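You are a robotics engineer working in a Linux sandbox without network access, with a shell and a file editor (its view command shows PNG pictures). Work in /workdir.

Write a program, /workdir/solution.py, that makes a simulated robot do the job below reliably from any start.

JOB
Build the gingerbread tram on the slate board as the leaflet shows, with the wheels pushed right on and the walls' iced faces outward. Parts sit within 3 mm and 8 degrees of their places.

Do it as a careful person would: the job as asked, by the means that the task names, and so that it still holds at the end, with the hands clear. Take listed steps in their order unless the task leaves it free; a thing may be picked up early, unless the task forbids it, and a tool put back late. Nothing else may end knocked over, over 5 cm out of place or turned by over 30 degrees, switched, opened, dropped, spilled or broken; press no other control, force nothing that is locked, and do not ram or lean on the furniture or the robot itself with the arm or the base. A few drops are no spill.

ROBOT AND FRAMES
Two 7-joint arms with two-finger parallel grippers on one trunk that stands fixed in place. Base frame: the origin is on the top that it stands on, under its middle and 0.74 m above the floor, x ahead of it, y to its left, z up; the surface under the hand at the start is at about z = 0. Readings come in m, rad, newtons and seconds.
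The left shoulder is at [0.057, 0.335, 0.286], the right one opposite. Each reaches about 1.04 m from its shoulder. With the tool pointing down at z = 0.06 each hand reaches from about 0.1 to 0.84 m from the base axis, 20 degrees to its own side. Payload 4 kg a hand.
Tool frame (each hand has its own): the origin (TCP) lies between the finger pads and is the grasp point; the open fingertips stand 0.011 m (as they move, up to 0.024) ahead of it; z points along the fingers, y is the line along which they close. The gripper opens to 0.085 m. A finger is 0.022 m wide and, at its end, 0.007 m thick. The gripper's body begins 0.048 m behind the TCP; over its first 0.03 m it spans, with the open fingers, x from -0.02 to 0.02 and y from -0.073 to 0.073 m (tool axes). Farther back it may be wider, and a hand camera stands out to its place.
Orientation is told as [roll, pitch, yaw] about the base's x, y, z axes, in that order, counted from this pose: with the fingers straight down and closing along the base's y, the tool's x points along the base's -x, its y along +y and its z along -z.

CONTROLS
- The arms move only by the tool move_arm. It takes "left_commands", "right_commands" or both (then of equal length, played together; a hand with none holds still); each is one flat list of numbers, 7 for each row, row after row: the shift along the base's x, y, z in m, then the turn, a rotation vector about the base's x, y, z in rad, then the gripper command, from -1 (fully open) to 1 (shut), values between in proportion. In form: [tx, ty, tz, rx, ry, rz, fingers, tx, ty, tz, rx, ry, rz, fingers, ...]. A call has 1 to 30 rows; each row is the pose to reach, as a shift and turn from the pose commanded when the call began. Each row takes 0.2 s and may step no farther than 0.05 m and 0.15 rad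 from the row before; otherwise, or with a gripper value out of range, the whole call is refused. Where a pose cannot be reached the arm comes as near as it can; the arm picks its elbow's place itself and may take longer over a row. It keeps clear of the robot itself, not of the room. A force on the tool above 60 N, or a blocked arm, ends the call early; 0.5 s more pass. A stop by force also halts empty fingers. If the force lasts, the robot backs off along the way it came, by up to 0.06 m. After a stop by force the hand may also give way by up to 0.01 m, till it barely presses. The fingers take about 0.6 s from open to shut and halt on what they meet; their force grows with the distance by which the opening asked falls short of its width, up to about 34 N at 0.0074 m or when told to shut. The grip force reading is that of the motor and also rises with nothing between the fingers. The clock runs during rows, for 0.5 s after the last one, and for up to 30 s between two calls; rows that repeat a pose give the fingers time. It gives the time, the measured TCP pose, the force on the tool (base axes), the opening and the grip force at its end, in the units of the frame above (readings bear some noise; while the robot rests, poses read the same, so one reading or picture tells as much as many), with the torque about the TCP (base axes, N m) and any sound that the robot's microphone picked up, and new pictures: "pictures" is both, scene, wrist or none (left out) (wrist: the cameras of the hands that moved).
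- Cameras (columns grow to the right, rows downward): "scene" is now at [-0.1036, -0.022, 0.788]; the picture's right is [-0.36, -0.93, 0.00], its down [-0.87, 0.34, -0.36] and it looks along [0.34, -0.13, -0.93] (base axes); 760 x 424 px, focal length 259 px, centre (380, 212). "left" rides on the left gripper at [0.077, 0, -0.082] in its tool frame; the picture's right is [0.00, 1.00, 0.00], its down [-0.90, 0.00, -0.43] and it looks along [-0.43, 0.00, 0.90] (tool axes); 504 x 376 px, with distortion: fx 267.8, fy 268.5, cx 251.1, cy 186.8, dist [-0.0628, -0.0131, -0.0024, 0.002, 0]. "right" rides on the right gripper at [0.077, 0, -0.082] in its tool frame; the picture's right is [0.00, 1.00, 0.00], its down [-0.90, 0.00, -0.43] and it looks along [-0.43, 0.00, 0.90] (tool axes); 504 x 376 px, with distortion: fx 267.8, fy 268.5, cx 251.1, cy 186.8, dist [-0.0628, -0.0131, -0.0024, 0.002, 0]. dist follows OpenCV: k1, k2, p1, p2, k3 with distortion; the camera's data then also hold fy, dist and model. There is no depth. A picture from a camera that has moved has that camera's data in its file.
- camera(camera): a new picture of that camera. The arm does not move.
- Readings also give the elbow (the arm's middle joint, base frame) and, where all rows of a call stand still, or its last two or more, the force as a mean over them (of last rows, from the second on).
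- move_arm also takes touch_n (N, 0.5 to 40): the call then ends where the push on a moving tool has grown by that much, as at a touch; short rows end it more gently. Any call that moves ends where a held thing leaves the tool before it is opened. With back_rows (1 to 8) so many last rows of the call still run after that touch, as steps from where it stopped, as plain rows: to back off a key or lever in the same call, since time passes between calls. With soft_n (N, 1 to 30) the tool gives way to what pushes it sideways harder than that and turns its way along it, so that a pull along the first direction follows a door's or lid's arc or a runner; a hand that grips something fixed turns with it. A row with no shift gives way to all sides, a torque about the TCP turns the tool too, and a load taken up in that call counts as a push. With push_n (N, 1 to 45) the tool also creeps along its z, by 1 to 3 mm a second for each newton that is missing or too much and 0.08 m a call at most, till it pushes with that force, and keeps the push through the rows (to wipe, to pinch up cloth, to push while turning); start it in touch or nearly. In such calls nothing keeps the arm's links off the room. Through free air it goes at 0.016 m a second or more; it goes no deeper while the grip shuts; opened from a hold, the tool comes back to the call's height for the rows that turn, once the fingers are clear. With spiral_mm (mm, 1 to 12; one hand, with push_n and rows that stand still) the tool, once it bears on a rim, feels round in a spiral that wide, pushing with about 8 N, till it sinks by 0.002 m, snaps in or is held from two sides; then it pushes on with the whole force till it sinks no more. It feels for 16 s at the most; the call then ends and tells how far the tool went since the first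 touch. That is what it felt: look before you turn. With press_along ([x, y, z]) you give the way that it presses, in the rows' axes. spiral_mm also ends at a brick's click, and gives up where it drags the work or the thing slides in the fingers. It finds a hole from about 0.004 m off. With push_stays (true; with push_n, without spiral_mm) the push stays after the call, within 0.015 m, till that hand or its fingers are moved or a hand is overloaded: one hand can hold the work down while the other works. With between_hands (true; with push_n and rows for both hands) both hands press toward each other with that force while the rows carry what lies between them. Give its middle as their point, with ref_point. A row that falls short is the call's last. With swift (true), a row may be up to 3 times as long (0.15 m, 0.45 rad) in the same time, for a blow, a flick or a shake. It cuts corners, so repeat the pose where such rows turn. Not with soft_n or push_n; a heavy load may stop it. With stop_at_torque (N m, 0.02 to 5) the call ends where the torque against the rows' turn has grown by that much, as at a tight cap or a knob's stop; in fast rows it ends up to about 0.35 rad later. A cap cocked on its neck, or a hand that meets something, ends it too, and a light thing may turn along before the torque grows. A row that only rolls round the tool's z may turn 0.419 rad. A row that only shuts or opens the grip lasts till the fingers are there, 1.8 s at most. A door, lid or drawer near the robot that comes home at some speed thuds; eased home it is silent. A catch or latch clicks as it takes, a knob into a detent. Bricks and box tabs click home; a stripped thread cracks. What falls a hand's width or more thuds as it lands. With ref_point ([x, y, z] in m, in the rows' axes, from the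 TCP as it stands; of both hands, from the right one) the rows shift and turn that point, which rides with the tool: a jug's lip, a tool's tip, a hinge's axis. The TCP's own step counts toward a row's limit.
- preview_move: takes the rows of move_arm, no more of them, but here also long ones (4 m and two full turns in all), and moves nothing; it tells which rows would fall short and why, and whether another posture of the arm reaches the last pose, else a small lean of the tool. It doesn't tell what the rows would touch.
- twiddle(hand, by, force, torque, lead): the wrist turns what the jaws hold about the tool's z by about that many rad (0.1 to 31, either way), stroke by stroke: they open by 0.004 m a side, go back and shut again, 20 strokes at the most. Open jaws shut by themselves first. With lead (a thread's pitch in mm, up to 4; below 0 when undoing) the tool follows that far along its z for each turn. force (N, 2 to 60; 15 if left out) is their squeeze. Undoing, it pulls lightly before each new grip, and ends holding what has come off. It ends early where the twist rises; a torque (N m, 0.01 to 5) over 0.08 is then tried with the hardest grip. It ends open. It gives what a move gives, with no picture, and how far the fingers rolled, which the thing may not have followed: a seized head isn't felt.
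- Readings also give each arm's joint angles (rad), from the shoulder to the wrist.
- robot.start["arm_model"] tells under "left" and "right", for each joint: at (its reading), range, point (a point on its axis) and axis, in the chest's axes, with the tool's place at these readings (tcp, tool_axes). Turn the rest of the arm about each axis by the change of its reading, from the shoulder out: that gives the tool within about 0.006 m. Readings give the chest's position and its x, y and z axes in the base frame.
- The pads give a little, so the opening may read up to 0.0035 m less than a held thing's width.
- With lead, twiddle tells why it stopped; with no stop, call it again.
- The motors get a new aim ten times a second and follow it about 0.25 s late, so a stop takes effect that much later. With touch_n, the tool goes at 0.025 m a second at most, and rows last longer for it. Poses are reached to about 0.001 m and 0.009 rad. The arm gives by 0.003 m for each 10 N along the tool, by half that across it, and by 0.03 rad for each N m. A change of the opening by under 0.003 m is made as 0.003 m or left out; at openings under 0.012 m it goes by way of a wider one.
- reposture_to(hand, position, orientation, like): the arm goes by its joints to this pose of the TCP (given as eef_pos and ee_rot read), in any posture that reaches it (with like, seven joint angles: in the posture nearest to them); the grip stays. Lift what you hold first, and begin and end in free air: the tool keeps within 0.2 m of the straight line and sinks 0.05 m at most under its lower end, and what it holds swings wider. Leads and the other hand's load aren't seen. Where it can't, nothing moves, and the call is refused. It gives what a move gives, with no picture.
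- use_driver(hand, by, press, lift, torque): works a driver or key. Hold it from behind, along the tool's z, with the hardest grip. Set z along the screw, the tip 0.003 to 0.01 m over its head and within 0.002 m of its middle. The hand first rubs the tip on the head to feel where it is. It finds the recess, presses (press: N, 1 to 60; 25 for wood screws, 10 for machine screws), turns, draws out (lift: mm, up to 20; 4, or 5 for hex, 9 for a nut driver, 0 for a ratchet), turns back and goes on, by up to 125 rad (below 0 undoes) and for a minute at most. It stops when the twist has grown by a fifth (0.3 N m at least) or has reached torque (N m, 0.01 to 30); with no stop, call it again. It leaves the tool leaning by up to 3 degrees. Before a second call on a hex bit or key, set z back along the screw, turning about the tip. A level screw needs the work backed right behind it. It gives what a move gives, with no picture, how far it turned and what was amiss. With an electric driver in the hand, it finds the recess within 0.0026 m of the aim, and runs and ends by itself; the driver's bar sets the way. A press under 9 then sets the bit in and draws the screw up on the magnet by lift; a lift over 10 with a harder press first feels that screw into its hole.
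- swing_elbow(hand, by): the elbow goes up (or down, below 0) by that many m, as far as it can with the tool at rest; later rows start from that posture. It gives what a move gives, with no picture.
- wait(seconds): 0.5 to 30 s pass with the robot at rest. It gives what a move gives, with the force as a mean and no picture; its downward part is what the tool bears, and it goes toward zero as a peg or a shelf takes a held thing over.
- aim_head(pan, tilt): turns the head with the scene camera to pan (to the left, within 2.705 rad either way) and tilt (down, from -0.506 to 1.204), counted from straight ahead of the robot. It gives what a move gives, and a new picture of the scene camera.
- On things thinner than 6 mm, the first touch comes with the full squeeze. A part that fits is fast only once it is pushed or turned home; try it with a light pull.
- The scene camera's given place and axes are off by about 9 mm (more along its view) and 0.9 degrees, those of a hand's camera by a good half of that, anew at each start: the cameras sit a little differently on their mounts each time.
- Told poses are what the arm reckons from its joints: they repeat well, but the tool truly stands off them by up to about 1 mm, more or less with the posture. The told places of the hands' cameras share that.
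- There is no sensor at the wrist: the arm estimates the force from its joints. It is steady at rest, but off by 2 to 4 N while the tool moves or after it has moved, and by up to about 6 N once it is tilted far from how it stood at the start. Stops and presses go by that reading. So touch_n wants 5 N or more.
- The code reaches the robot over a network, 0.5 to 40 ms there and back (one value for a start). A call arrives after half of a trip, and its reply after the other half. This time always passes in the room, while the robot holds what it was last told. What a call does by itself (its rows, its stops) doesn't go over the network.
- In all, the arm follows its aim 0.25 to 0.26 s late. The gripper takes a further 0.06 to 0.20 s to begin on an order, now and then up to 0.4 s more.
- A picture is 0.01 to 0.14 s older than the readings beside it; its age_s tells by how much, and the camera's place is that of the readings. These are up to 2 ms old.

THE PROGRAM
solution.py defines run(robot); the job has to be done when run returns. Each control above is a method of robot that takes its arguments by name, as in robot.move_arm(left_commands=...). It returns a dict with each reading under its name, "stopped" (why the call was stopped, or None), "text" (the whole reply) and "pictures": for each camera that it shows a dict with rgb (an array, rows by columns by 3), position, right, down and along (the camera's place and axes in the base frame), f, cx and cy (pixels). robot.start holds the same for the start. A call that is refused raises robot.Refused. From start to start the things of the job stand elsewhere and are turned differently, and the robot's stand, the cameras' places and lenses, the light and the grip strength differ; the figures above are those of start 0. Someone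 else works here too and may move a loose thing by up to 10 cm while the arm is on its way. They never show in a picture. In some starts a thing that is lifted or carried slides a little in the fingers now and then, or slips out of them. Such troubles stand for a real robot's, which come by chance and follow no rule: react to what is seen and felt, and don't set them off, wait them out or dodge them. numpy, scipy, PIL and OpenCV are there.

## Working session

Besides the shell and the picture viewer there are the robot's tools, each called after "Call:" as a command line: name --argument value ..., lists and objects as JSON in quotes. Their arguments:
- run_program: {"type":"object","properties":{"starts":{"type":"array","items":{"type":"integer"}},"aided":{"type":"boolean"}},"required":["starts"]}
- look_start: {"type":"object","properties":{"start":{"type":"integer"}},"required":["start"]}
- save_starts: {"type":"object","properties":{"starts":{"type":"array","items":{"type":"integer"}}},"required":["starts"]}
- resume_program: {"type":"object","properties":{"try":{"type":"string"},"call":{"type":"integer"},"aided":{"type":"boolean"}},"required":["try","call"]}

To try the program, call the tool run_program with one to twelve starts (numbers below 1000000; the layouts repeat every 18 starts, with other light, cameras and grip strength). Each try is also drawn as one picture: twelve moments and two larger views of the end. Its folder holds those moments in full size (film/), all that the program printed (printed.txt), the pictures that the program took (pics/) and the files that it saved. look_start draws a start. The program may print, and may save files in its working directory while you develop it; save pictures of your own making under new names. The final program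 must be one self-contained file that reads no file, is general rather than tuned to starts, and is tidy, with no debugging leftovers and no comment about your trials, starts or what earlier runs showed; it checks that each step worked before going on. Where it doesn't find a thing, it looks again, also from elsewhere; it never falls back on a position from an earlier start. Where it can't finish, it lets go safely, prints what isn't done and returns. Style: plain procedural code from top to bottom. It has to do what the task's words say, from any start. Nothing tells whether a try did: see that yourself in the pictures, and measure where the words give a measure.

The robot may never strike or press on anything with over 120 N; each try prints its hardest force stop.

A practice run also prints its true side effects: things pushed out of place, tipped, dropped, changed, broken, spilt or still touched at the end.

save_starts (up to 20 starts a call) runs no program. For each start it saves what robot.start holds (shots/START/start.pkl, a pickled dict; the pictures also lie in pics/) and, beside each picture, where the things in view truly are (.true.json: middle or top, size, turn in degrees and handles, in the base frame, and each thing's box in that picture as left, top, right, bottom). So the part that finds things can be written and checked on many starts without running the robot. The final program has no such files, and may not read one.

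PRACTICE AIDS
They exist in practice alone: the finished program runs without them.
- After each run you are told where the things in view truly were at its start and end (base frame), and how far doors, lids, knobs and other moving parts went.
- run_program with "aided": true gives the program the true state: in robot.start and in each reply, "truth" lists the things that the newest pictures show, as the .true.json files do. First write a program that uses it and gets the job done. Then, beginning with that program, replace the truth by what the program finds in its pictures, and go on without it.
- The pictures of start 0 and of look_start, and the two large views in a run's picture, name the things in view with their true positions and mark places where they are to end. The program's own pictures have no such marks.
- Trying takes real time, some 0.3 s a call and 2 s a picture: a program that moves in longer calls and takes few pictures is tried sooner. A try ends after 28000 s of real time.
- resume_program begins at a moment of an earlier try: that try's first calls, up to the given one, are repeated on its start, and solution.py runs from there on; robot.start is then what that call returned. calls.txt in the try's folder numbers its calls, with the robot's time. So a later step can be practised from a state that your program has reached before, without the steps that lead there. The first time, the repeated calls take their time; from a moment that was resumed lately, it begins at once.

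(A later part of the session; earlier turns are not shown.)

```bash
cd /workdir && cat src/e_world.py
```

```text
# ---------------------------------------------------------------- where things are

NOWHERE = frame(9.0)
HALF_TURN = at(yaw=180)
TABLE_SPOTS = [(x, s * y) for x, y in ((0.42, 0.2), (0.15, 0.15), (0.28, 0.48)) for s in BOTH]
SOLID, POSE, CARRIER = {}, {}, {}
for stand, (stand_solid, contents) in STANDING.items():
    SOLID.update({stand: stand_solid, **{name: solid for name, (solid, _) in contents.items()}})
    POSE.update({stand: NOWHERE, **{name: NOWHERE @ own for name, (_, own) in contents.items()}})
    CARRIER.update({name: stand for name in contents})

# How far a fit may stray from its guess: three shifts, then three turns.
ROUGHLY = [15 * MM, 15 * MM, 3 * MM, 0.008, 0.008, 0.15]
ON_TABLE = [3 * MM, 3 * MM, 1.5 * MM, 0.004, 0.004, 0.03]
SLIGHTLY = [0.6 * MM] * 3 + [0.003, 0.003, 0.004]
SHOVED = [4 * MM, 4 * MM, 0.4 * MM, 0.002, 0.002, 0.03]
SEATED = [1 * MM, 1 * MM, 0.5 * MM, 0.02, 0.02, 0.02]
TUMBLED = [10 * MM] * 3 + [0.2] * 3


def lost(name):
    return POSE[name][0, 3] > NOWHERE[0, 3] / 2


def load_of(carrier):
    return [name for name in CARRIER if CARRIER[name] == carrier]


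def group(name):
    """The thing that stands on the table with this one in it, followed by all that it carries."""
    root = CARRIER.get(name, name)
    return [root] + load_of(root)


def as_rigid(names):
    return [(SOLID[name], inv(POSE[names[0]]) @ POSE[name]) for name in names]


def all_but(names):
    return [(SOLID[name], POSE[name]) for name in POSE if name not in names and CARRIER.get(name) not in HANDS]


def put(names, pose):
    """Notes that the first of these things is at this pose, and the others with it."""
    change = pose @ inv(POSE[names[0]])
    POSE.update({name: change @ POSE[name] for name in names})


def least_gap(centres, radii, bodies):
    """The least gap between a heap of balls and the bodies, the robot or the table; below 0 where they overlap."""
    gaps = list(centres[:, 2] - radii)
    for solid, pose in [*bodies, (ROBOT_POSTS, np.eye(4))]:
        own = place(inv(pose), centres)
        near = norm(own - own.clip(solid['low'], solid['high'])) < radii + 0.01
        for p, (centre, radius) in itertools.product(solid['prisms'], zip(own[near], radii[near])):
            u, v, w = centre[p['axes']]
            beside = -cv2.pointPolygonTest(p['start'].astype(np.float32), (u, v), True)
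            beyond = max(p['low'][2] - w, w - p['high'][2])
            gaps.append((np.hypot(beside, beyond) if min(beside, beyond) > 0 else max(beside, beyond)) - radius)
    return min(gaps)


def clearance(pose, opening, bodies, load=()):
    """The least gap around the hand and its load."""
    gap, tip = opening / 2 / MM, fingertip_lead(opening) / MM
    balls = [(x, s * (gap + r), tip - back, r) for s in BOTH for back, r in ((4, 4), (12, 6), (22, 7), (32, 7))
             for x in (r - 11, 0, 11 - r)]
    balls += [(x, s * (gap + y), tip - 0.5, 0.5) for s in BOTH for x in (-10.5, 10.5) for y in (0.5, 6.5)]
    balls += [(0, s * y, z, r) for s in BOTH for y, z, r in ((gap + 16, tip - 48, 16), (52, -66, 22), (18, -68, 20))]
    balls += [(0, 0, -115, 48), (0, 0, -175, 48), (80, 0, -88, 25), (55, 0, -100, 22)]
    balls = np.array(balls + [(*corner / MM, 5) for name in load for corner in corners([(SOLID[name], POSE[name])])]) * MM
    return least_gap(place(pose, balls[:, :3]), balls[:, 3], bodies)


def awkwardness(hand, pose):
    """How hard it is for the hand to come down to this pose (over 1: no use)."""
    return max(posture(hand, p)[1] for p in (pose, raised(pose, TRAVEL_HEIGHT)))


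def free_pose(hand, pose):
    """Whether the hand can take this pose, with room around it and its load."""
    return clearance(pose, FULLY_OPEN, all_but([]), load_of(hand)) > 0.003 and awkwardness(hand, pose) < 1


def lookouts(hand, pose, distance, asides):
    """Those of the poses behind and beside this one that the hand can take."""
    poses = [behind(pose, distance, aside) for aside in asides]
    return [p for p in poses if free_pose(hand, p)] or [behind(pose, distance)]


def look(hand):
    """A picture from the hand's camera, in which the fingers and what they hold are known to be in the way."""
    call('camera', camera=hand)
    view = make_view(NOW['pictures'][hand], MOUNT[hand])
    view['hand'], view['tool'] = hand, tool(hand)
    view['hidden'] = [(SOLID[name], tool(h) @ POSE[name]) for h in HANDS for name in load_of(h)]
    view['hidden'] += [(gripper(NOW[h + '_grip_width']), tool(h)) for h in HANDS] + [(WRIST, tool(other(hand)))]
    return view


def looking_at(point, yaw, height, lean):
    """The upright tool pose whose camera is at this height and sees the point at this angle from straight down."""
    return frame(*point[:2], 0, yaw) @ frame(0.077 - height * np.tan(lean), 0, height - 0.082) @ DOWN


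def look_down_at(point, height=0.38):
    """A picture of a point on the table from above, with the hand that gets there most easily."""
    options = []
    for hand, turn in itertools.product(HANDS, np.radians(range(0, 360, 45))):
        yaw = wrap(yaw_of(POSE['board']) + turn)
        goal = looking_at(point, yaw, height, 0.3)
        cost = awkwardness(hand, goal) + 0.1 * abs(yaw) + 0.5 * abs(np.sin(turn)) - SIDE[hand] * point[1] + len(load_of(hand))
        if clearance(goal, FULLY_OPEN, all_but([]), load_of(hand)) > 0.008:
            options.append((cost, hand, goal))
    for _, hand, goal in sorted(options, key=lambda option: option[0])[:3]:
        try:
            travel(hand, goal)
        except Refusal:
            continue
        if not load_of(hand):
            set_fingers(hand, FULLY_OPEN)
        return look(hand)
    raise Trouble('no hand gets there')


def fit(views, names, spread, reaches=(4, 2, 2), guess=None):
    """Fits the pose of these things as one. The spread counts along level axes."""
    guess = POSE[names[0]] if guess is None else guess
    level = frame(*guess[:3, 3], yaw_of(guess))
    found = refine(views, moved(as_rigid(names), inv(level) @ guess), level, spread, all_but(names), reaches)
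    return dict(found, pose=found['pose'] @ inv(level) @ guess)


def merit(found):
    return found['count'] * found['share']


def shows(views, names, pose):
    """Whether the colours in the pictures bear out that these things are at this pose."""
    share = favour(views, moved(as_rigid(names), pose), [], all_but(names))
    NOTE('  shows', names[0], share)
    return share > 0.6


def convincing(views, names, found):
    """Whether nearly all of the fit's edges are there, or most of them and the colours too, and it isn't a known twin."""
    if any(solid is SOLID[names[0]] and norm((pose - found['pose'])[:3, 3]) < 8 * MM for solid, pose in all_but(names)):
        return False
    if found['share'] > 0.85 and found['count'] >= 60:
        return True
    return found['share'] > 0.5 and found['count'] >= 10 and shows(views, names, found['pose'])


def spot(view, names, last, radius):
    """Finds things that were at the last pose, and may have been shifted and turned since. Gives their fit, or None."""
    best = fit([view], names, ROUGHLY, (8, 4, 2, 2), last)
    if best['share'] < 0.7 or best['count'] < 15:
        attitude = frame(*-last[:2, 3]) @ last
        rest = dict(view, hidden=view['hidden'] + all_but(names))
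        for _, pose in search(rest, moved(as_rigid(names), attitude), last[:2, 3], radius, np.radians(range(-90, 90, 10)))[:4]:
            best = max(best, fit([view], names, ROUGHLY, (10, 6, 3, 2), pose @ attitude), key=merit)
    NOTE('  spot', names[0], as_six(inv(last) @ best['pose']) / MM, best['share'], best['count'])
    return best if convincing([view], names, best) else None


def set_right(view, board_as_seen):
    """The view with its camera moved so that it shows the board where the board is known to be."""
    change = POSE['board'] @ inv(board_as_seen)
    return dict(view, camera=change @ view['camera'], hidden=moved(view['hidden'], change))


def look_from_head():
    """A picture of the whole table, set right by the board once that is known."""
    for hand in HANDS:
        park(hand)
    call('aim_head', pan=0.0, tilt=1.08)
    view = make_view(NOW['pictures']['scene'], np.eye(4))
    found = None if lost('board') else spot(view, group('board'), POSE['board'], 0.04)
    return set_right(view, found['pose']) if found else view


def new_views(points, seen):
    """A new picture of each of these points that a hand can get to."""
    for point in points:
        try:
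            seen.append(look_down_at(point))
        except Trouble as trouble:
            print(f'No picture from there: {trouble}')
            continue
        yield seen[-1]


def close_views(points, seen):
    """The two nearest pictures by the hands that show these points; then a new one."""
    clear = [view for view in seen if 'tool' in view and within(view, project(view, points)).all()
             and np.isinf(cast(view['hidden'], view['camera'][:3, 3], points - view['camera'][:3, 3])[0]).all()]
    yield from sorted(clear, key=lambda view: norm(view['camera'][:3, 3] - points.mean(0)))[:2]
    yield from new_views([points.mean(0)], seen)


def overviews(seen):
    """Pictures of the table to search in: the head's, then the hands'. The head's is kept first among the seen ones."""
    if not seen:
        seen.append(look_from_head())
    yield seen[0]
    yield from new_views(TABLE_SPOTS, seen)


def find(name, seen):
    """Searches the whole table for a thing that stands on it, and makes sure of it with a hand's camera."""
    names = group(name)
    put(names, NOWHERE)
    two_faced = 'wall' in name or name == 'board' and len(names) > 1
    yaws = np.radians(range(-30, 31, 6) if name == 'leaflet' else range(0, 360 if two_faced else 180, 12))
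    for overview in overviews(seen):
        for score, guess in search_table(dict(overview, hidden=overview['hidden'] + all_but(names)), as_rigid(names), yaws):
            NOTE('guess', name, float(score), guess[:2, 3] / MM)
            for view in [overview] if name == 'leaflet' else close_views(corners(moved(as_rigid(names), guess)), seen):
                fits = [spot(view, names, guess @ turn, 0.05) for turn in (np.eye(4), HALF_TURN)[:1 + two_faced]]
                best = max(filter(None, fits), key=merit, default=None)
                if best and best['share'] > 0.65:
                    put(names, best['pose'])
                    return
    raise Unseen(f'the {name} is nowhere to be seen')


def look_around(point, height):
    """Pictures of a point from above and from the corners around it, compared with all that is known to be there."""
    views = [look_down_at(point, height)]
    hand = views[0]['hand']
    middle = AIM[hand]
    for ahead, aside in ((0.2, 0.4), (-0.3, 0.4), (-0.3, -0.4), (0.2, -0.4)):
        corner = middle @ frame(ahead * height, aside * height)
        if all(free_pose(hand, shifted(corner, k * (AIM[hand] - corner)[:3, 3])) for k in (0, 0.33, 0.67)):
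            if move(hand, corner):
                raise Trouble(NOW['stopped'])
            views.append(look(hand))
    SHOW('around', views)
    return [with_gains(view, all_but([])) for view in views]


def fit_fallen(views, name, point):
    """Fits the part, in whatever attitude, around this point. Gives the fit that accounts best for the pictures, or None."""
    def judged(guess):
        found = fit(views, [name], TUMBLED, (5, 3, 2, 2), guess)
        return dict(found, gain=gain(views, surface, found['pose'][None, :3, :3], found['pose'][None, :3, 3])[0] * found['share'] ** 0.5)

    solid, surface = SOLID[name], skin(SOLID[name])
    middle = frame(*(solid['low'] + solid['high']) / 2)
    fits = [judged(guess) for guess in tumble(views, solid, point)[:10]]
    best = max(fits, key=lambda found: found['gain'])
    fits += [judged(best['pose'] @ middle @ at(yaw=yaw, roll=roll) @ inv(middle)) for yaw in (0, 180) for roll in (0, 180)]
    best = max(fits, key=lambda found: found['gain'])
    NOTE('fallen', name, (round(best['share'], 2), best['count']), place(best['pose'] @ middle, [0, 0, 0]) / MM, 'up', best['pose'][2, :3], [(round(f['share'], 2), int(f['gain'] * 1e4)) for f in fits])
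    return best if best['count'] >= 30 and convincing(views, [name], best) else None


def find_fallen(name, near):
    """Searches for a part that may lie anywhere and anyhow, beginning near this point."""
    for centre in [near, *TABLE_SPOTS]:
        try:
            for point in strays(look_around(centre, 0.38), SOLID[name], centre, 0.25):
                views = look_around(point, point[2] + 0.25)
                SHOW(name + ' close', views)
                for closer in strays(views, SOLID[name], point, 0.12)[:1]:
                    found = fit_fallen(views, name, closer)
                    if found:
                        POSE[name] = found['pose']
                        SHOW(name + ' fallen', views)
                        return
        except Trouble as trouble:
            print(f'No picture from there: {trouble}')
    raise Unseen(f'the {name} is nowhere to be seen')


def calibrate(hand):
    """Learns how the hand's camera sits on its mount from pictures of the board, taken from several sides."""
    views, edges = [], []
    for yaw, height, lean, aside in ((-1.5, 0.36, 0.25, 0), (-0.1, 0.26, 0.4, 0.1), (1.3, 0.26, 0.25, 0), (-2.9, 0.26, 0.4, -0.1)):
        centred = looking_at(POSE['board'][:3, 3], SIDE[hand] * yaw, height, lean)
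        travel(hand, lookouts(hand, centred, 0, (SIDE[hand] * aside, -SIDE[hand] * aside))[0])
        view = look(hand)
        found = spot(view, ['board'], POSE['board'], 0.12)
        if found is None:
            raise Trouble('the board is not where it was seen')
        found = fit([view], ['board'], [5 * MM] * 3 + [0.03] * 3, guess=found['pose'])
        views.append(view)
        edges.append(match_edges(view, BOARD, found['pose'], view['hidden'], 2))
        POSE['board'] = frame(*found['pose'][:2, 3], 0, yaw_of(found['pose']))

    def errors(x):
        return np.concatenate([misfit(view, found, POSE['board'] @ nudge(x[6:]), view['told'] @ nudge(x[:6]))
                               for view, found in zip(views, edges)])

    x, spread = np.zeros(12), np.array([6 * MM] * 3 + [0.012] * 3 + [20 * MM, 20 * MM, 0.02 * MM, 0.001, 0.001, 0.1])
    for tolerance in (20, 1.5):
        x, _ = solve(errors, np.concatenate([found['weight'] for found in edges]), x, spread, tolerance)
    NOTE('calibrate', hand, x / MM, np.median(np.abs(errors(x))), len(errors(x)))
    if np.mean(np.abs(errors(x)) < 1.5) < 0.85:
        raise Trouble('the pictures of the board disagree')
    MOUNT[hand] = nudge(x[:6])
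    POSE['board'] = POSE['board'] @ nudge(x[6:])
    return [dict(view, camera=view['told'] @ MOUNT[hand]) for view in views]


def survey():
    """Sets both hands' cameras right and finds the things on the table."""
    seen, waiting = [], list(HANDS)
    for _ in range(6):
        try:
            if lost('board'):
                find('board', [])
            while waiting:
                seen += calibrate(waiting[0])
                waiting.pop(0)
            seen.insert(0, look_from_head())
            break
        except Trouble as trouble:
            print(f'Looking again: {trouble}')
            POSE['board'] = NOWHERE
    else:
        raise Trouble('the cameras could not be set right')
    for name in list(STANDING)[1:]:
        try:
            find(name, seen)
        except Trouble as trouble:
            print(f'Left for later: {trouble}')
    SHOW('survey', seen)
```

```bash
cd /workdir && sed -n 1,360p src/f_build.py
```

```text
# ---------------------------------------------------------------- choosing a grip

# 'in': how far from home the part first touches the tram and where it has caught (mm), and the push that it needs (N).
# 'ends': how far its openings lie from its middle (mm).
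# 'holds', best first: the point between the pads, the axis along which they close, the part's width there, how far the
# fingertips may go beyond the point, and by how much they squeeze (mm). The signs and the roof are soft: a firm grip
# would dent them and narrow their slots.
KINDS = {
    'wheel': {'in': (15, 7, 11), 'ends': 0, 'holds': [((0, 0, 0), 'x', 28, 7, 5), ((0, 0, 8), 'y', 11, 10, 5)]},
    'floor': {'in': (13, 7.5, 14), 'ends': 32,
              'holds': [*[((x, 0, 5), 'y', 54, 8, 5) for x in (0, 45, -45)], ((0, 20, 5), 'z', 10, 6, 5)]},
    'end wall': {'in': (14, 6, 12), 'ends': 0,
                 'holds': [((0, 0, 44), 'x', 74, 7, 5), ((0, 0, 56), 'y', 6, 9, 3), ((0, 0, 0), 'y', 6, 9, 3),
                           *[((s * 26, 0, 30), 'z', 60, 7, 5) for s in BOTH]]},
    'side wall': {'in': (60, 22, 12), 'ends': 70,
                  'holds': [*[((x, 0, z), 'y', 6, 14, 3) for z in (53, 7) for x in (0, 40, -40)],
                            *[((x, 0, 30), 'z', 60, 7, 5) for x in (20, -20, 58, -58)]]},
    'roof': {'in': (16, 8, 12), 'ends': 70,
             'holds': [((0, 0, 13), 'y', 30, 6, 2), *[((s * 45, 0, 3), 'y', 56, 8, 3) for s in BOTH], ((0, 22, 3), 'z', 6, 6, 3)]},
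    'sign': {'in': (10, 2, 11), 'ends': 0,
             'holds': [((0, 0, 9), axis, width, 8, 2.5) for axis, width in (('x', 34), ('y', 15), ('z', 18))]},
    'pantograph': {'in': (13, 5, 11), 'ends': 0,
                   'holds': [((0, 0, 24), 'y', 6, 10, 3), ((0, 0, 19), 'slant', 39, 7, 5), ((0, 0, 19), 'x', 50, 7, 5),
                             ((0, 0, 12.5), 'z', 51, 7, 5), ((0, 0, -6), 'x', 16, 4, 5), ((0, 0, -5), 'y', 6, 12, 3)]}}
CLOSING = {'x': at(yaw=90), 'y': at(), 'z': at(roll=90), 'slant': at(pitch=39) @ at(yaw=90)}
ASIDES = (0, 8.3, -8.3, 11.5, -11.5)
OPEN_AIR = frame(1, 0, 1)
LEAST_GRIP, GENTLE_GRIP = 6.5, 8.5
ATTEMPTS = 12
SETBACKS = 6

# Guesses at a slide in the fingers (mm down, degrees of swing), and shifts (mm) for a part that has missed its opening.
SLIDES = [(0, 0), (4, 0), (2, 7), (2, -7), (9, 0), (2, 15), (2, -15), (8, 10), (8, -10), (-5, 0), (2, 25), (2, -25)]
PECKS = [(0, 0), (0, 0), (1.2, 0), (-1.2, 0), (0, 1.1), (0, -1.1), (2.3, 0), (-2.3, 0)]

# The leaflet's steps: the part, its place on the board, and the parts that take it.
STEPS = [*[(f'wheel {k + 1}', at(x, y, 31.4, 0 if y > 0 else 180), ['board'])
           for k, (x, y) in enumerate(rectangle(64, 39.4))],
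         ('floor', at(0, 0, 46), ['board']),
         ('end wall 1', at(70, 0, 56, -90), ['floor']), ('end wall 2', at(-70, 0, 56, 90), ['floor']),
         ('side wall 1', at(0, 23, 56), ['end wall 1', 'end wall 2']),
         ('side wall 2', at(0, -23, 56, 180), ['end wall 1', 'end wall 2']),
         ('roof', at(0, 0, 116), ['end wall 1', 'end wall 2', 'side wall 1', 'side wall 2']),
         ('sign 1', at(70, 0, 122, -90), ['roof', 'end wall 1']), ('sign 2', at(-70, 0, 122, 90), ['roof', 'end wall 2']),
         ('pantograph', at(0, 0, 136), ['roof'])]
PLACE = {'board': np.eye(4), **{name: pose for name, pose, _ in STEPS}}
SUPPORTS = {name: supports for name, _, supports in STEPS}


def kind(name):
    return name.rstrip(' 1234')


def alike_turns(name):
    """The turns that leave the part as it looks."""
    if kind(name) == 'wheel':
        return [at(yaw=yaw, pitch=spin) for yaw in (0, 180) for spin in range(0, 360, 45)]
    return [np.eye(4)] if 'wall' in name else [np.eye(4), HALF_TURN]


def grips(name, hand):
    """Every way for the hand to hold the part. It is cheaper with the camera on the side of the outer face."""
    for (rank, (centre, axis, width, depth, squeeze)), (k, turn), lean, aside, flip in itertools.product(
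            enumerate(KINDS[kind(name)]['holds']), enumerate(alike_turns(name)), range(0, 360, 15), ASIDES, (0, 180)):
        hold = at(*centre) @ CLOSING[axis] @ at(pitch=lean) @ at(aside, yaw=flip) @ DOWN
        hold = behind(hold, fingertip_lead(width * MM) - depth * MM)
        for play in (16, 9):
            yield {'key': (hand, rank, k, lean, aside, flip), 'hand': hand, 'turn': turn, 'hold': hold, 'width': width * MM,
                   'depth': depth * MM, 'opening': min((width + play) * MM, FULLY_OPEN), 'closed': (width - squeeze) * MM,
                   'cost': 0.6 * (rank > 0) + 0.012 * aside ** 2 + 0.3 * (play < 16) + 0.8 * max(-hold[1, 0], 0)}


def cleared(name, grip, stations, obstacles=()):
    """The grip made just shallow enough to touch nothing but the part at each of these poses of it, and its cost then."""
    def gaps(back, openings, own):
        return (clearance(behind(pose @ grip['hold'], back), opening, [*bodies, (SOLID[name], pose @ own)])
                for opening in openings for pose in stations)

    def fits(back):
        return all(gap > 0.7 * MM for gap in gaps(back, (grip['opening'], grip['width'] + 2 * MM), np.eye(4)))

    back, bodies = grip['depth'], [*all_but([name]), *obstacles]
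    if not fits(back):
        return dict(grip, cost=np.inf)
    for step in (8 * MM, 4 * MM, 2 * MM, 1 * MM, 0.5 * MM):
        if back - step > -0.1 * MM and fits(back - step):
            back -= step
    hold = behind(grip['hold'], back)
    cost = grip['cost'] + 0.6 * (back / grip['depth']) ** 2 + 100 * max(0.004 - min(gaps(back + 0.004, [grip['opening']], NOWHERE)), 0)
    cost += 2 * sum(awkwardness(grip['hand'], pose @ hold) for pose in stations if pose[2, 3] < OPEN_AIR[2, 3] / 2)
    return dict(grip, hold=hold, cost=cost)


def by_cost(options, judge, limit):
    """The options from the cheapest up. The judge adds the cost that takes long to work out, once an option may be next."""
    queue = sorted((option['cost'], k, False, option) for k, option in enumerate(options))
    while queue and queue[0][0] < limit:
        _, k, judged, option = heapq.heappop(queue)
        if judged:
            yield option
        else:
            option = judge(option)
            heapq.heappush(queue, (option['cost'], k, True, option))


def choose_second_grip(name, first, held):
    """The other hand's best grip, fit for its place, on a part that is held at this pose in the first grip."""
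    end = POSE['board'] @ PLACE[name]
    giving_hand = [(solid, OPEN_AIR) for solid in (gripper(first['width']), gripper(first['opening']), WRIST)]
    options = [dict(grip, cost=grip['cost'] + 3 * tilt(end @ grip['hold']), final=True)
               for grip in grips(name, other(first['hand'])) if tilt(end @ grip['hold']) < 0.6]
    return next(by_cost(options, lambda grip: cleared(name, grip, [OPEN_AIR @ held @ grip['turn'], end], giving_hand), 4), None)


def choose_grip(name, tried):
    """The best hand and hold for the part as it lies: one that also reaches its place, or else one to pass it on from."""
    options, end = [], POSE['board'] @ PLACE[name]
    for grip in itertools.chain(*(grips(name, hand) for hand in HANDS)):
        start = POSE[name] @ grip['turn']
        leans = tilt(start @ grip['hold']), tilt(end @ grip['hold'])
        cost = grip['cost'] + 1.5 * leans[0] + 0.5 * abs(start[1, 3] - SIDE[grip['hand']] * 0.3) + 0.4 * tried.count(grip['key'])
        if leans[0] < 0.9:
            options.append(dict(grip, cost=cost + 2.5, final=False))
        if leans[0] < 0.9 and leans[1] < 0.6:
            options.append(dict(grip, cost=cost + 1.5 * leans[1], final=True))
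    for grip in by_cost(options, lambda grip: cleared(name, grip, [POSE[name] @ grip['turn'], end][:1 + grip['final']]), 9):
        if grip['final'] or choose_second_grip(name, grip, inv(grip['turn'] @ grip['hold'])):
            NOTE('grip', name, grip['key'], grip['cost'], grip['final'], grip['hold'][:3, 3] / MM)
            return grip
    return None


# ---------------------------------------------------------------- taking a part

def lose(name):
    CARRIER.pop(name, None)
    POSE[name] = NOWHERE


def close_on(name, grip, pose):
    """Brings the open fingers round the part, which is at this pose, and closes them gently."""
    hand, goal = grip['hand'], pose @ grip['hold']
    move(hand, goal, step=0.005, touch_n=10)
    if norm((tool(hand) - goal)[:3, 3]) > 3 * MM:
        raise Trouble(f'the fingers have met something on their way to the {name}')
    width = set_fingers(hand, grip['closed'])
    NOTE('width', width / MM, NOW[hand + '_finger_force'], NOW[hand + '_ft_force'])
    if NOW[hand + '_finger_force'] < LEAST_GRIP:
        squeeze = max(width - OPENING[hand], MM) * GENTLE_GRIP / max(NOW[hand + '_finger_force'], 2.5)
        set_fingers(hand, width + 3 * MM)
        width = set_fingers(hand, width - squeeze)
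        NOTE('firmer', width / MM, NOW[hand + '_finger_force'])
    if not holding(hand) or width > grip['width'] + 2 * MM:
        raise Trouble(f'the fingers have missed the {name}')
    POSE[name], CARRIER[name] = inv(tool(hand)) @ pose, hand


def measure(name, hand, hold, hover):
    """Finds the part anew from beside and above it, as someone may have moved it or its holder."""
    names, planned = group(name), POSE[name] @ hold
    aside = 0.06 * np.sign(planned[:3, 1] @ POSE[name][:3, 1] + 0.5)
    travel(hand, lookouts(hand, planned, 0.08, (aside, -aside))[0], planned)
    views = [look(hand)]
    found = spot(views[0], names, POSE[names[0]], 0.13)
    if found is None:
        SHOW(name + ' unseen', views)
        put(names, NOWHERE)
        raise Trouble(f'the {names[0]} is not where it was seen')
    put(names, found['pose'])
    change = way_between(planned, POSE[name] @ hold)
    if norm(change[:3]) > 10 * MM or norm(change[3:]) > 0.15:
        raise Trouble(f'the {names[0]} has been moved')
    turned = POSE[name] @ HALF_TURN
    if 'wall holder' in names[0] and favour(views, [(SOLID[name], turned)], [(SOLID[name], POSE[name])], all_but([name])) > 0.5:
        POSE[name] = turned
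        raise Trouble(f'the {name} has its iced face the other way')

    go(hand, behind(POSE[name] @ hold, max(hover, 0.07)), behind(POSE[name] @ hold, hover))
    views.append(look(hand))
    if fit(views[1:], names, ON_TABLE)['share'] < 0.4:
        SHOW(name + ' gone', views)
        raise Trouble(f'the {names[0]} has been moved')
    put(names, fit(views, names, ON_TABLE)['pose'])
    found = fit(views, [name], SEATED)
    NOTE('part', name, as_six(inv(POSE[name]) @ found['pose']) / MM, found['share'], found['count'], 'z', POSE[names[0]][2, 3] / MM)
    if found['share'] < 0.5:
        SHOW(name + ' unclear', views)
        lose(name)
        raise Trouble(f'the {name} is not as expected')
    POSE[name] = found['pose']
    SHOW(name + ' pick', views)


def pick(name, grip, just_seen):
    """Takes the part and lifts it. One that has just been seen from all round needs only a glance."""
    hand, hold = grip['hand'], grip['turn'] @ grip['hold']
    hover = fingertip_lead(grip['opening']) + 8 * MM - corners([(SOLID[name], inv(hold))])[:, 2].min()
    OPENING[hand] = grip['opening']
    if just_seen:
        travel(hand, behind(POSE[name] @ hold, max(hover, 0.07)), POSE[name] @ hold)
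        go(hand, behind(POSE[name] @ hold, hover))
        found = fit([look(hand)], [name], SEATED, (6, 3, 2))
        NOTE('glance', name, as_six(inv(POSE[name]) @ found['pose']) / MM, found['share'], found['count'])
        if found['share'] > 0.6:
            POSE[name] = found['pose']
    else:
        measure(name, hand, hold, hover)
    grip['from'], grip['holder'] = POSE[name] @ grip['turn'], CARRIER.get(name)
    go(hand, behind(POSE[name] @ hold, hover))
    close_on(name, grip, grip['from'])
    go(hand, above(AIM[hand], 0.025), step=0.004)


def release(hand):
    """Opens the fingers a little and draws them back from whatever they held."""
    for name in load_of(hand):
        POSE[name] = tool(hand) @ POSE[name] if holding(hand) else NOWHERE
        del CARRIER[name]
    set_fingers(hand, max(NOW[hand + '_grip_width'] + 9 * MM, 15 * MM))
    move(hand, behind(AIM[hand], 0.05), step=0.015)


def meetings(name, giver, grip):
    """Poses high over the table in which the giver can hold the part out and the other hand can take this grip, best first."""
    def judge(option):
        poses = (giver, option['give']), (grip['hand'], option['take'])
        if min(clearance(pose, FULLY_OPEN, all_but([]), load_of(hand)) for hand, pose in poses) < 0.01:
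            return dict(option, cost=np.inf)
        return dict(option, cost=option['cost'] + sum(posture(hand, behind(pose, back))[1] for hand, pose in poses for back in (0, 0.12)))

    options = []
    for heading, lean, spin in itertools.product((60, 90, 120), (55, 80), range(0, 360, 45)):
        give = frame(0.38, 0, 0.29) @ at(yaw=SIDE[giver] * heading) @ at(pitch=lean) @ at(yaw=spin) @ DOWN
        take = give @ POSE[name] @ grip['turn'] @ grip['hold']
        options.append({'give': give, 'take': take, 'cost': tilt(take)})
    return by_cost(options, judge, 6)


def hand_over(name, old):
    """Passes the part to the other hand, in a grip that suits its place. Gives that grip."""
    giver, taker = old['hand'], other(old['hand'])
    go(giver, raised(AIM[giver], TRAVEL_HEIGHT))
    follow(name, giver, [look(giver)])
    grip = choose_second_grip(name, old, POSE[name])
    for meeting in itertools.islice(meetings(name, giver, grip), 8) if grip else ():
        give, take = meeting['give'], meeting['take']
        NOTE('second grip', grip['key'], grip['cost'], meeting['cost'])
        OPENING[taker] = grip['opening']
        try:
            travel(giver, behind(give, 0.12), give)
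            swing(taker, behind(take, 0.12))
            preview(taker, take)
            break
        except Refusal as refusal:
            print(f'No handing over there: {refusal}')
    else:
        raise Trouble(f'the other hand has no way to take the {name}')

    go(giver, give)
    go(taker, behind(take, 0.05))
    SHOW(name + ' meet', [look(taker), look(giver)])
    try:
        close_on(name, grip, tool(giver) @ POSE[name] @ grip['turn'])
    except Trouble:
        release(taker)
        raise
    set_fingers(giver, old['opening'])
    move(giver, behind(give, 0.12), step=0.015)
    bottom = corners([(SOLID[name], old['from'])])[:, 2].min()
    grip['from'] = frame(*old['from'][:2, 3], bottom - SOLID[name]['low'][2], yaw_of(POSE['board'] @ PLACE[name]))
    return grip


def thin(hand):
    """Whether the hand holds a part by its faces, so that its own camera sees only a narrow side."""
    return NOW[hand + '_grip_width'] < 20 * MM


def look_across(hand):
    """A picture of the hand's load over the tram, taken from the side by the other hand, if it can get there."""
    watcher, centre = other(hand), tool(hand)
    if norm((tool(watcher) - centre)[:3, 3]) > 0.3:
        options = []
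        for yaw in -SIDE[watcher] * np.radians(range(40, 141, 20)):
            pose = raised(frame(*centre[:3, 3], yaw) @ frame(-0.16, 0, 0.12, pitch=-0.35) @ DOWN, TRAVEL_HEIGHT)
            if clearance(pose, FULLY_OPEN, all_but([])) > 0.01:
                options.append((posture(watcher, pose)[1] + 2 * abs(pose[:3, 1] @ centre[:3, 1]) ** 2, pose))
        for _, pose in sorted(options, key=lambda option: option[0])[:3]:
            OPENING[watcher] = FULLY_OPEN
            try:
                swing(watcher, pose)
                break
            except Trouble as trouble:
                print(f'No picture from there: {trouble}')
        else:
            return []
    view = look(watcher)
    found = fit([view], group('board'), ON_TABLE, (6, 3, 2, 2))
    NOTE('across', as_six(inv(POSE['board']) @ found['pose']) / MM, found['share'], found['count'])
    return [set_right(view, found['pose'])] if found['share'] > 0.5 else []


def follow(name, hand, views):
    """Fits the part's pose in the fingers, where it may have slid or swung. False if it can't be made out."""
    if not holding(hand):
        raise Trouble(f'the {name} has slipped out of the fingers')
    pads, part = views[0]['tool'], [(SOLID[name], POSE[name])]
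    bare = [dict(view, hidden=[body for body in view['hidden'] if body[0] is not SOLID[name]]) for view in views]
    steady = refine(bare, part, pads, [0.6 * MM, 1.2 * MM, 0.6 * MM, 0.004, 0.01, 0.004], all_but([]), (4, 2, 2))
    best, least = steady, 1.15 * merit(steady)
    for depth, pitch in SLIDES[:0 if thin(hand) and len(views) == 1 else None]:
        if best['share'] > (0.9 if (depth, pitch) in SLIDES[:4] else 0.65):
            break
        slid = refine(bare, part, pads @ at(z=depth, pitch=pitch), [2.5 * MM, 0.7 * MM, 3 * MM, 0.004, 0.08, 0.004], all_but([]), (9, 4, 2, 2))
        if merit(slid) > max(least, merit(best)) and slid['share'] > 0.5:
            best = slid
    NOTE('held' if best is steady else 'SLID', name, as_six(inv(pads) @ best['pose']) / MM, best['share'], best['count'], steady['share'], len(views))
    POSE[name] = inv(pads) @ best['pose'] @ POSE[name]
    return best['share'] > 0.45 or thin(hand) and len(views) == 1


def pushes(name):
    """Level pushes on the part's sides that nothing blocks, first those that leave the most room around it."""
    def room(way):
        return np.minimum(obstacles.query((points + way)[:, :2])[0], 0.02).mean()

    def judge(option):
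        deepest = min(least_gap(points + k * option['way'], np.zeros(len(points)), others) for k in (0.3, 0.65, 1))
        return option if deepest > resting - 2 * MM else dict(option, cost=np.inf)

    others, (points, _, areas) = all_but([name]), skin(SOLID[name])
    points, sideways = place(POSE[name], points), areas @ POSE[name][:3, :3].T / norm(areas)[:, None] * (1, 1, 0)
    edges = np.vstack([place(pose, solid['edges'][:, 0]) for solid, pose in others])
    obstacles = KDTree(edges[edges[:, 2] > points[:, 2].min() + 4 * MM, :2])
    resting, options = least_gap(points, np.zeros(len(points)), others), []
    flanks = {(*(point // 0.012), *side.round(1)): (point, side) for point, side in zip(points, sideways) if norm(side) > 0.6}
    for (point, side), length, slant in itertools.product(flanks.values(), (0.025, 0.05, 0.085), (0, 35, -35)):
        way = place(at(yaw=slant), -length * side / norm(side))
        lever = abs(np.cross(point - points.mean(0), way)[2]) / length
        if np.all((point + 2 * way)[:2].clip(*TABLE) == (point + 2 * way)[:2]):
            options.append({'point': point, 'way': way, 'cost': 0.012 * length + 0.1 * lever + 0.002 * bool(slant) - room(way)})
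    return by_cost(options, judge, 0.01 - room(0))


def push_clear(name):
    """Pushes a fallen part away from whatever hems it in, with the shut fingers."""
    def judge(option):
        pose = option['pose']
        if (any(clearance(behind(pose, back), 0, all_but([])) < 1 * MM for back in (0, 0.015, 0.04))
                or any(clearance(shifted(pose, k * way), 0, all_but([name])) < 1 * MM for k in (0.4, 0.8, 1.2))):
            return dict(option, cost=np.inf)
        return dict(option, cost=option['cost'] + sum(awkwardness(option['hand'], p) for p in (pose, shifted(pose, way))))

    for option in itertools.islice(pushes(name), 100):
        point, way = option['point'], option['way']
        tips = frame(*point, np.arctan2(way[1], way[0])) @ at(-18, 0, -1)
        leans = [(0, 0, 0), (3, 0, 0), (4, -20, 0), (4, 0, 20), (4, 0, -20), (6, 0, 35), (6, 0, -35)]
        options = [{'hand': hand, 'pose': tips @ at(z=z, pitch=pitch, roll=roll) @ at(yaw=yaw) @ behind(DOWN, fingertip_lead(0)),
```

```bash
cd /workdir && sed -n 361,700p src/f_build.py; cat dev/hooks.py; cat dev/rep.sh
```

```text
                    'cost': z / 10 + 0.2 * (yaw % 180 == 0) + 0.5 * abs(point[1] - SIDE[hand] * 0.3)}
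                   for hand, (z, pitch, roll), yaw in itertools.product(HANDS, leans, range(0, 360, 90))]
        best = next(by_cost(options, judge, 2.5), None)
        if best:
            break
    else:
        raise Trouble(f'there is no way to get at the {name}')
    hand, pose = best['hand'], best['pose']
    NOTE('drag', name, hand, best['cost'], place(inv(POSE[name]), point) / MM, way / MM, tilt(pose))
    OPENING[hand] = 0
    travel(hand, behind(pose, 0.1), pose, shifted(pose, way))
    set_fingers(hand, 0)
    if not move(hand, pose, step=0.005, touch_n=8):
        move(hand, shifted(pose, way * (1 + 9 * MM / norm(way))), step=0.004, touch_n=10)
    NOTE('dragged', (tool(hand) - pose)[:3, 3] / MM, NOW[hand + '_ft_force'], NOW['stopped'])
    move(hand, behind(shifted(AIM[hand], -3 * MM * way / norm(way)), 0.05), step=0.01)


# ---------------------------------------------------------------- setting a part in

def way_out(name):
    """The direction in which the part would come off the tram."""
    return POSE['board'][:3, :3] @ PLACE[name][:3, 1 if kind(name) == 'wheel' else 2]


def to_do():
    return [name for name, _, _ in STEPS if CARRIER.get(name) != 'board']


def covered(name):
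    """Whether a later part sits on or over this one, and so holds and hides it."""
    return any(name in SUPPORTS[part] or (kind(name), part) == ('wheel', 'floor') for part in load_of('board'))


def note_gaps(views):
    """Strikes off, from the top down, the parts that were set in but are no longer in their places."""
    for name, _, _ in STEPS[::-1]:
        if name not in to_do() and not covered(name) and favour(views, [(SOLID[name], POSE[name])], [], all_but([name])) < 0.3:
            print(f'The {name} has come off.')
            NOTE('GONE', name)
            SHOW(name + ' off', views)
            lose(name)


def look_at_place(name, hand, clear):
    """Carries the part over the tram and takes pictures from both sides of its place."""
    tram = group('board')
    for _ in range(3):
        if lost('board'):
            find('board', [])
        board = POSE['board']
        home = board @ PLACE[name] @ inv(POSE[name])
        poses = lookouts(hand, shifted(home, way_out(name) * clear), 0.05, (0.085, -0.085))
        travel(hand, *poses, home)
        views = [look(hand)]
        follow(name, hand, views)
        found = spot(views[0], tram, board, 0.13)
        put(tram, found['pose'] if found else NOWHERE)
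        if norm(corners([(BOARD, board)]) - corners([(BOARD, POSE['board'])])).max() < 15 * MM:
            for pose in poses[1:]:
                go(hand, pose)
                views.append(look(hand))
            put(tram, fit(views, tram, ON_TABLE)['pose'])
            return [set_right(view, fit([view], tram, SLIGHTLY, (2, 2))['pose']) for view in views]
        SHOW(name + ' no board', views)
    raise Trouble('the board does not stay in sight')


def judge_place(name, views):
    """Where the part belongs, judged by the parts that take it."""
    supports = SUPPORTS[name]
    near = fit(views, supports, [0.5 * MM] * 3 + [0.004, 0.004, 0.008], (2, 2))
    NOTE('place', POSE['board'][:3, 3] / MM, as_six(inv(POSE[supports[0]]) @ near['pose']) / MM, near['share'], near['count'])
    return near['pose'] @ inv(PLACE[supports[0]]) @ PLACE[name]


def look_closely(name, hand, earlier):
    """Measures the tram and the part in the fingers anew. Gives the part's place, or None if either is unclear."""
    view, before = look(hand), POSE['board']
    found = fit([view], group('board'), SHOVED, (12, 6, 3, 2))
    if found['share'] < 0.5:
        SHOW(name + ' lost tram', [view])
        return None
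    put(group('board'), found['pose'])
    earlier[:] = [set_right(old, before) for old in earlier]
    views = [view] + (look_across(hand) if thin(hand) or KINDS[kind(name)]['ends'] else [])
    clear = follow(name, hand, views)
    SHOW(name + ' place', views)
    return judge_place(name, earlier + [view]) if clear else None


def line_up(hand, goal, tip, out):
    """The arm stops anywhere within its dead band, so it comes in anew till the part's tip is right over its place."""
    for k in range(5):
        off = place(goal, tip) - place(tool(hand), tip)
        if k and norm(np.cross(off, out)) < (0.22 + 0.05 * k) * MM:
            break
        aim = shifted(goal, place(goal, tip) - goal[:3, 3] - tool(hand)[:3, :3] @ tip) if k else goal
        go(hand, shifted(aim, (2 * out + 1.5 * np.array([np.cos(2.4 * k), np.sin(2.4 * k), 0]) + UP) * MM), aim)


def at_distance(hand, home, out, distance):
    """The commanded pose, moved along the way out till it is so far from home."""
    return shifted(AIM[hand], out * (distance - (AIM[hand] - home)[:3, 3] @ out))


def push(hand, home, out, distance, force):
    """Pushes gently along the way in till the part is so far from home, or bears. Gives the distance that is left."""
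    move(hand, at_distance(hand, home, out, distance), step=0.001, touch_n=force)
    NOTE('pushed', POSE['board'][:3, :3].T @ (tool(hand) - home)[:3, 3] / MM, NOW[hand + '_ft_force'])
    return (tool(hand) - home)[:3, 3] @ out


def has_caught(name, pose, goal):
    """Whether the part, at this pose, has entered at both its ends and stands straight."""
    ends = np.outer(BOTH, [KINDS[kind(name)]['ends'] * MM, 0, 0])
    off, out = place(pose, ends) - place(goal, ends), way_out(name)
    NOTE('caught', name, off @ out / MM, norm(np.cross(off, out)) / MM, norm(way_between(goal, pose)[3:]))
    return (max(off @ out) < (KINDS[kind(name)]['in'][1] + 3.7) * MM and norm(np.cross(off, out)).max() < 4 * MM
            and norm(way_between(goal, pose)[3:]) < 0.12)


def insert(name, hand):
    """Starts the part into its opening, makes sure by sight that it has caught, and pushes it home."""
    touch, catch, force = np.multiply(KINDS[kind(name)]['in'], (MM, MM, 1))
    earlier = look_at_place(name, hand, touch + 5 * MM)
    note_gaps(earlier)
    if to_do()[0] != name:
        raise Trouble(f'the {to_do()[0]} has to go on first')
    entry = above(shifted(judge_place(name, earlier) @ inv(POSE[name]), way_out(name) * (touch + 4 * MM)), 4 * MM)
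    go(hand, above(entry, 0.03), entry)
    for along, across in PECKS:
        goal = look_closely(name, hand, earlier)
        if goal is None:
            raise Trouble(f'the {name} and its place are not both to be seen')
        home, out = goal @ inv(POSE[name]), way_out(name)
        NOTE('finger room', clearance(home, NOW[hand + '_grip_width'], all_but([])) / MM)
        if clearance(home, NOW[hand + '_grip_width'], all_but([])) < -3 * MM:
            raise Trouble(f'the {name} has shifted so far in the fingers that they are in its way')
        home = shifted(home, (along * np.cross(out, home[:3, 1]) + across * home[:3, 1]) * MM)
        tip = place(POSE[name], [0, 0, 0 if kind(name) == 'wheel' else SOLID[name]['low'][2]])
        line_up(hand, shifted(home, out * (touch + 3 * MM)), tip, out)
        push(hand, home, out, catch, 9)
        goal = look_closely(name, hand, earlier)
        if goal is not None and has_caught(name, tool(hand) @ POSE[name], goal):
            if push(hand, goal @ inv(POSE[name]), out, -2.5 * MM, force) < 4 * MM:
                return
        go(hand, at_distance(hand, home, out, touch + 6 * MM), step=0.004)
    raise Trouble(f'the {name} does not go in')


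def off_place(name, pose, goal):
    """How far the part at this pose stands proud, and how far astray it is otherwise; a turn of 7 degrees counts as 3 mm."""
    way = min((way_between(goal, pose @ turn) for turn in alike_turns(name)), key=lambda way: norm(way[3:]))
    return way[:3] @ way_out(name), max(norm(np.cross(way[:3], way_out(name))), 0.025 * norm(way[3:]))


def check(name, hand):
    """Measures by sight how far off its place the part is: infinitely far, if it isn't seen there."""
    park(other(hand))
    tram, views = group('board'), []
    for pose in lookouts(hand, AIM[hand], 0.03, (0.07, -0.07)):
        go(hand, pose)
        views.append(look(hand))
    found = fit(views, tram, ON_TABLE)
    if found['share'] < 0.5:
        put(tram, NOWHERE)
        return np.inf
    put(tram, found['pose'])
    views = [set_right(view, fit([view], tram, SLIGHTLY, (2, 2))['pose']) for view in views]
    goal = judge_place(name, views)
    spread = [0.7 * MM, 3 * MM, 0.7 * MM] if kind(name) == 'wheel' else [0.7 * MM, 0.7 * MM, 3 * MM]
    found = fit(views, [name], spread + [0.03] * 3, (8, 4, 2), goal)
    there = found['share'] > 0.3 and shows(views, [name], found['pose'])
    NOTE('CHECK', name, as_six(inv(goal) @ found['pose']) / MM, found['share'], found['count'], there)
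    SHOW(name + ' check', views)
    if not there:
        return np.inf
    POSE[name] = found['pose']
    note_gaps(views)
    return max(off_place(name, found['pose'], goal))


def press(name):
    """Pushes a part that stands proud home with the fingertips, as pulling it off could take others along. Gives the hand."""
    def cost(option):
        hand, pose = option
        camera_inside = pose[:3, 0] @ end[:3, 1] < 0
        return awkwardness(hand, pose) + 0.3 * camera_inside + 9 * (clearance(pose, opening, all_but([name])) < 0)

    touch, _, force = np.multiply(KINDS[kind(name)]['in'], (MM, MM, 1))
    opening, end = 12 * MM, POSE['board'] @ PLACE[name]
    tips = at(0, 15.6, -4.6, roll=-25) if kind(name) == 'wheel' else frame(z=SOLID[name]['high'][2])
    poses = [end @ tips @ at(yaw=yaw) @ behind(DOWN, fingertip_lead(opening)) for yaw in (90, -90)]
    hand, pose = min(itertools.product(HANDS, poses), key=cost)
    start = shifted(pose, way_out(name) * (touch + 8 * MM))
    OPENING[hand] = opening
    travel(hand, start, pose)
    move(hand, shifted(pose, way_out(name) * -2.5 * MM), step=0.001, touch_n=force)
    NOTE('PRESS', name, hand, (tool(hand) - pose)[:3, 3] @ way_out(name) / MM, NOW[hand + '_ft_force'])
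    go(hand, start, raised(start, pose[2, 3] + 0.06), step=0.01)
    set_fingers(hand, 0.05)
    return hand


def is_home(name):
    """Whether a part that had to be searched for sits in its place after all, or does so once it is pressed."""
    proud, astray = off_place(name, POSE[name], POSE['board'] @ PLACE[name])
    NOTE('is home', name, proud / MM, astray / MM)
    if max(abs(proud), astray) < 2 * MM:
        return True
    return astray < 3 * MM and -3 * MM < proud < (KINDS[kind(name)]['in'][0] - 1) * MM and check(name, press(name)) < 3 * MM


# ---------------------------------------------------------------- the job

def free_spots(name, hand, pose):
    """Poses like this one for the part that the hand holds, on the bare table and with room all round, best first."""
    def judge(option):
        return dict(option, cost=option['cost'] + awkwardness(hand, option['pose'] @ inv(POSE[name])))

    box = corners([(SOLID[name], pose)])
    lying = frame(*-box[:, :2].mean(0), -box[:, 2].min()) @ pose
    taken = KDTree(np.vstack([place(own, solid['edges'][:, 0]) for solid, own in [*all_but([]), (ROBOT_POSTS, np.eye(4))]])[:, :2])
    options = [{'pose': frame(x, y, 0, yaw) @ lying, 'cost': norm([x - 0.3, y - SIDE[hand] * 0.15])}
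               for x, y in itertools.product(np.arange(0.1, 0.5, 0.03), np.arange(-0.5, 0.5, 0.03))
               if taken.query((x, y))[0] > norm(np.ptp(box[:, :2], axis=0)) / 2 + 0.05 for yaw in np.radians(range(0, 360, 90))]
    return (option['pose'] for option in by_cost(options, judge, 1.5))


def put_back(name, grip):
    """Sets the part down where it was taken or, if the arm cannot get there as it holds the part, on a free spot."""
    hand = grip['hand']
    for pose in itertools.chain([grip['from']], itertools.islice(free_spots(name, hand, grip['from']), 6)):
        goal = pose @ inv(POSE[name])
        try:
            travel(hand, above(goal, 0.03), goal)
            break
        except Refusal as refusal:
            print(f'No setting down there: {refusal}')
    else:
        raise Trouble(f'there is nowhere to set the {name} down')
    move(hand, above(goal, -2 * MM), step=0.002, touch_n=8)
    release(hand)
    if pose is grip['from'] and grip.get('holder') and not lost(name):
        POSE[name], CARRIER[name] = pose, grip['holder']


def locate(name, near):
    """Finds the board and the part again if they are lost. True if the part had to be searched for on its own."""
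    if lost('board'):
        find('board', [])
    if lost(name) and name in CARRIER:
        find(CARRIER[name], [])
    if not lost(name):
        return False
    find_fallen(name, near)
    if kind(name) == 'wheel':
        POSE[name] = POSE[name] @ frame(pitch=np.arctan2(POSE[name][2, 0], POSE[name][2, 2]))
    return True


def build(name):
    """Sets one part in, and begins again from whatever state a mishap leaves. False if an earlier step has come undone."""
    grip, tried, misses, searches, near = None, [], 0, 0, POSE['board'][:3, 3]
    for _ in range(ATTEMPTS):
        try:
            if grip and not (load_of(grip['hand']) and holding(grip['hand'])):
                release(grip['hand'])
            elif grip and (tried.count(grip['key']) % 2 == 0 or to_do()[0] != name):
                put_back(name, grip)
            if to_do()[0] != name:
                return False
            if CARRIER.get(name) not in HANDS:
                grip, misses = None, misses + 1
                just_seen = locate(name, near)
                near = POSE[name][:3, 3]
                if just_seen and is_home(name):
                    return True
                grip = choose_grip(name, tried)
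                if not grip:
                    push_clear(name)
                    raise Trouble(f'the {name} was hemmed in')
                pick(name, grip, just_seen)
                misses = 0
            if not grip['final']:
                grip = hand_over(name, grip)
            insert(name, grip['hand'])
            release(grip['hand'])
            fault = check(name, grip['hand'])
            if 2 * MM < fault < np.inf:
                fault = check(name, press(name))
            if fault < 3 * MM:
                return True
            lose(name)
            raise Trouble(f'the {name} does not sit in its place')
        except Trouble as trouble:
            print(f'Trouble with the {name}: {trouble}')
            NOTE('TROUBLE', name, trouble)
            searches += isinstance(trouble, Unseen)
            if searches == 2:
                break
            if grip:
                SHOW(name + ' trouble', [look(grip['hand'])])
                tried.append(grip['key'])
                near = tool(grip['hand'])[:3, 3]
            if misses and misses % 3 == 0 and CARRIER.get(name) not in HANDS:
                lose(name)
            elif not grip:
                put(group(name), NOWHERE)
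    if CARRIER.get(name) in HANDS:
        put_back(name, grip)
    raise Trouble(f'the {name} could not be set in')


def finish():
    """Takes the hands out of the way and tells what is left to do."""
    for hand in HANDS:
        try:
            if load_of(hand):
                move(hand, above(AIM[hand], -AIM[hand][2, 3]), step=0.015, touch_n=8)
                release(hand)
            park(hand)
        except Trouble as trouble:
            print(f'The {hand} hand stays where it is: {trouble}')
    print('Not done: ' + ', '.join(to_do()) if to_do() else 'The tram is built.')


def run(robot):
    NOW.update(robot.start, robot=robot)
    AIM.update({hand: tool(hand) for hand in HANDS})
    try:
        survey()
        for _ in range(len(STEPS) + SETBACKS):
            name = next(iter(to_do()), None)
            if name and build(name):
                POSE[name], CARRIER[name] = POSE['board'] @ PLACE[name], 'board'
    except Trouble as trouble:
        print(f'Stopping: {trouble}')
    finish()


# ---- dev hooks
import time, pickle
np.set_printoptions(precision=2, suppress=True, linewidth=200)
_T0 = time.time(); _N = [0]
def NOTE(*a):
    print('[%d %.0f/%.0f]' % (_N[0], NOW.get('clock', 0), time.time() - _T0), *[('%.3f' % x if isinstance(x, float) else x) for x in a], flush=True, file=open('log.txt', 'a'))
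_call = call
def call(control, **k):
    _N[0] += 1
    try:
        r = _call(control, **k)
    except Refusal as e:
        NOTE('REFUSED', control, k.get('hand'), np.array(k.get('position', [])) / MM, np.array(k.get('like', [])), 'from', NOW.get(str(k.get('hand')) + '_joint angles'), str(e)[:300]); raise
    if r and ('limit' in r or 'block' in r): NOTE('FORCE', control, r[:80], [(tool(h)[:3, 3] / MM, NOW[h + '_ft_force']) for h in HANDS])
    return r
_mv = make_view
def make_view(picture, mount):
    v = _mv(picture, mount); v['raw'] = picture['rgb']; v['n'] = _N[0]
    h = min(HANDS, key=lambda h: norm(tool(h)[:3, 3] - v['told'][:3, 3])); v['hand'] = h; v['width'] = NOW[h + '_grip_width']; v['tools'] = {k: (tool(k), NOW[k + '_grip_width']) for k in HANDS}
    return v
def overlay(v, bodies, sc=2):
    im = cv2.resize(v['raw'][:, :, ::-1].copy(), None, fx=sc, fy=sc, interpolation=cv2.INTER_CUBIC)
    eye = v['camera'][:3, 3]
    for solid, pose in bodies:
        pts = place(pose, solid['edges'][::2, 0]); px = project(v, pts); ok = within(v, px)
        if not ok.any(): continue
        pts, px = pts[ok], px[ok]
        d = cast([*bodies, *[b for b in v['hidden'] if b[0]['prisms'][0]['paint'] == PAINTS.index('finger')]], eye, pts - eye)[0]
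        for x, y in ((px + 0.5) * sc - 0.5)[(1 - d) * norm(pts - eye) < 0.0006]: im[int(round(y)):int(round(y)) + 1 + (sc > 3), int(round(x)):int(round(x)) + 1 + (sc > 3)] = (255, 255, 0)
    return im[::-1, ::-1]
def SHOW(label, views):
    ims = [cv2.resize(overlay(v, all_but([]) + [(SOLID[n], tool(CARRIER[n]) @ POSE[n]) for n in POSE if CARRIER.get(n) in HANDS]), (1008, 752)) for v in views]
    cv2.imwrite('s%03d_%s.jpg' % (_N[0], label.replace(' ', '_')), np.hstack(ims), [cv2.IMWRITE_JPEG_QUALITY, 92])
    names = {id(s): n for n, s in SOLID.items()}
    pickle.dump({'views': [{k: x for k, x in v.items() if k not in ('rgb', 'shares', 'hidden', 'fingers')} for v in views], 'POSE': dict(POSE), 'CARRIER': dict(CARRIER), 'MOUNT': dict(MOUNT), 'OPENING': dict(OPENING),
                 'NOW': {k: x for k, x in NOW.items() if k not in ('robot', 'pictures')}}, open('s%03d_%s.pkl' % (_N[0], label.replace(' ', '_')), 'wb'))
def restore(robot, f):
    d = pickle.load(open('/workdir/runs/' + f, 'rb'))
    NOW.update(d['NOW']); NOW.update(robot.start, robot=robot); POSE.update(d['POSE']); CARRIER.update(d['CARRIER']); MOUNT.update(d['MOUNT'])
    for h in HANDS: OPENING[h] = 0 if load_of(h) else NOW[h + '_grip_width']
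    OPENING.update(d.get('OPENING', {})); AIM.update({h: tool(h) for h in HANDS})
    return d
#!/bin/bash
# dev/rep.sh NNN : short report of a batch
for d in /workdir/runs/$1_start${2:-*}; do echo "== $(basename $d) $(tail -1 $d/printed.txt | cut -c1-100)"; grep -E "TROUBLE|DROP|fallen|second grip|drag|PRESS|is home|glance" $d/log.txt | sed -E 's/ +/ /g; s/ [0-9]+\/[0-9]+\]/]/; s/(\[\([^)]*\), \([^)]*\), \([^)]*\), \([^)]*\)), [^]]*\]/\1]/' | sed -E "s/ \[\(.*//" | cut -c1-170 | head -${3:-30}; done
```

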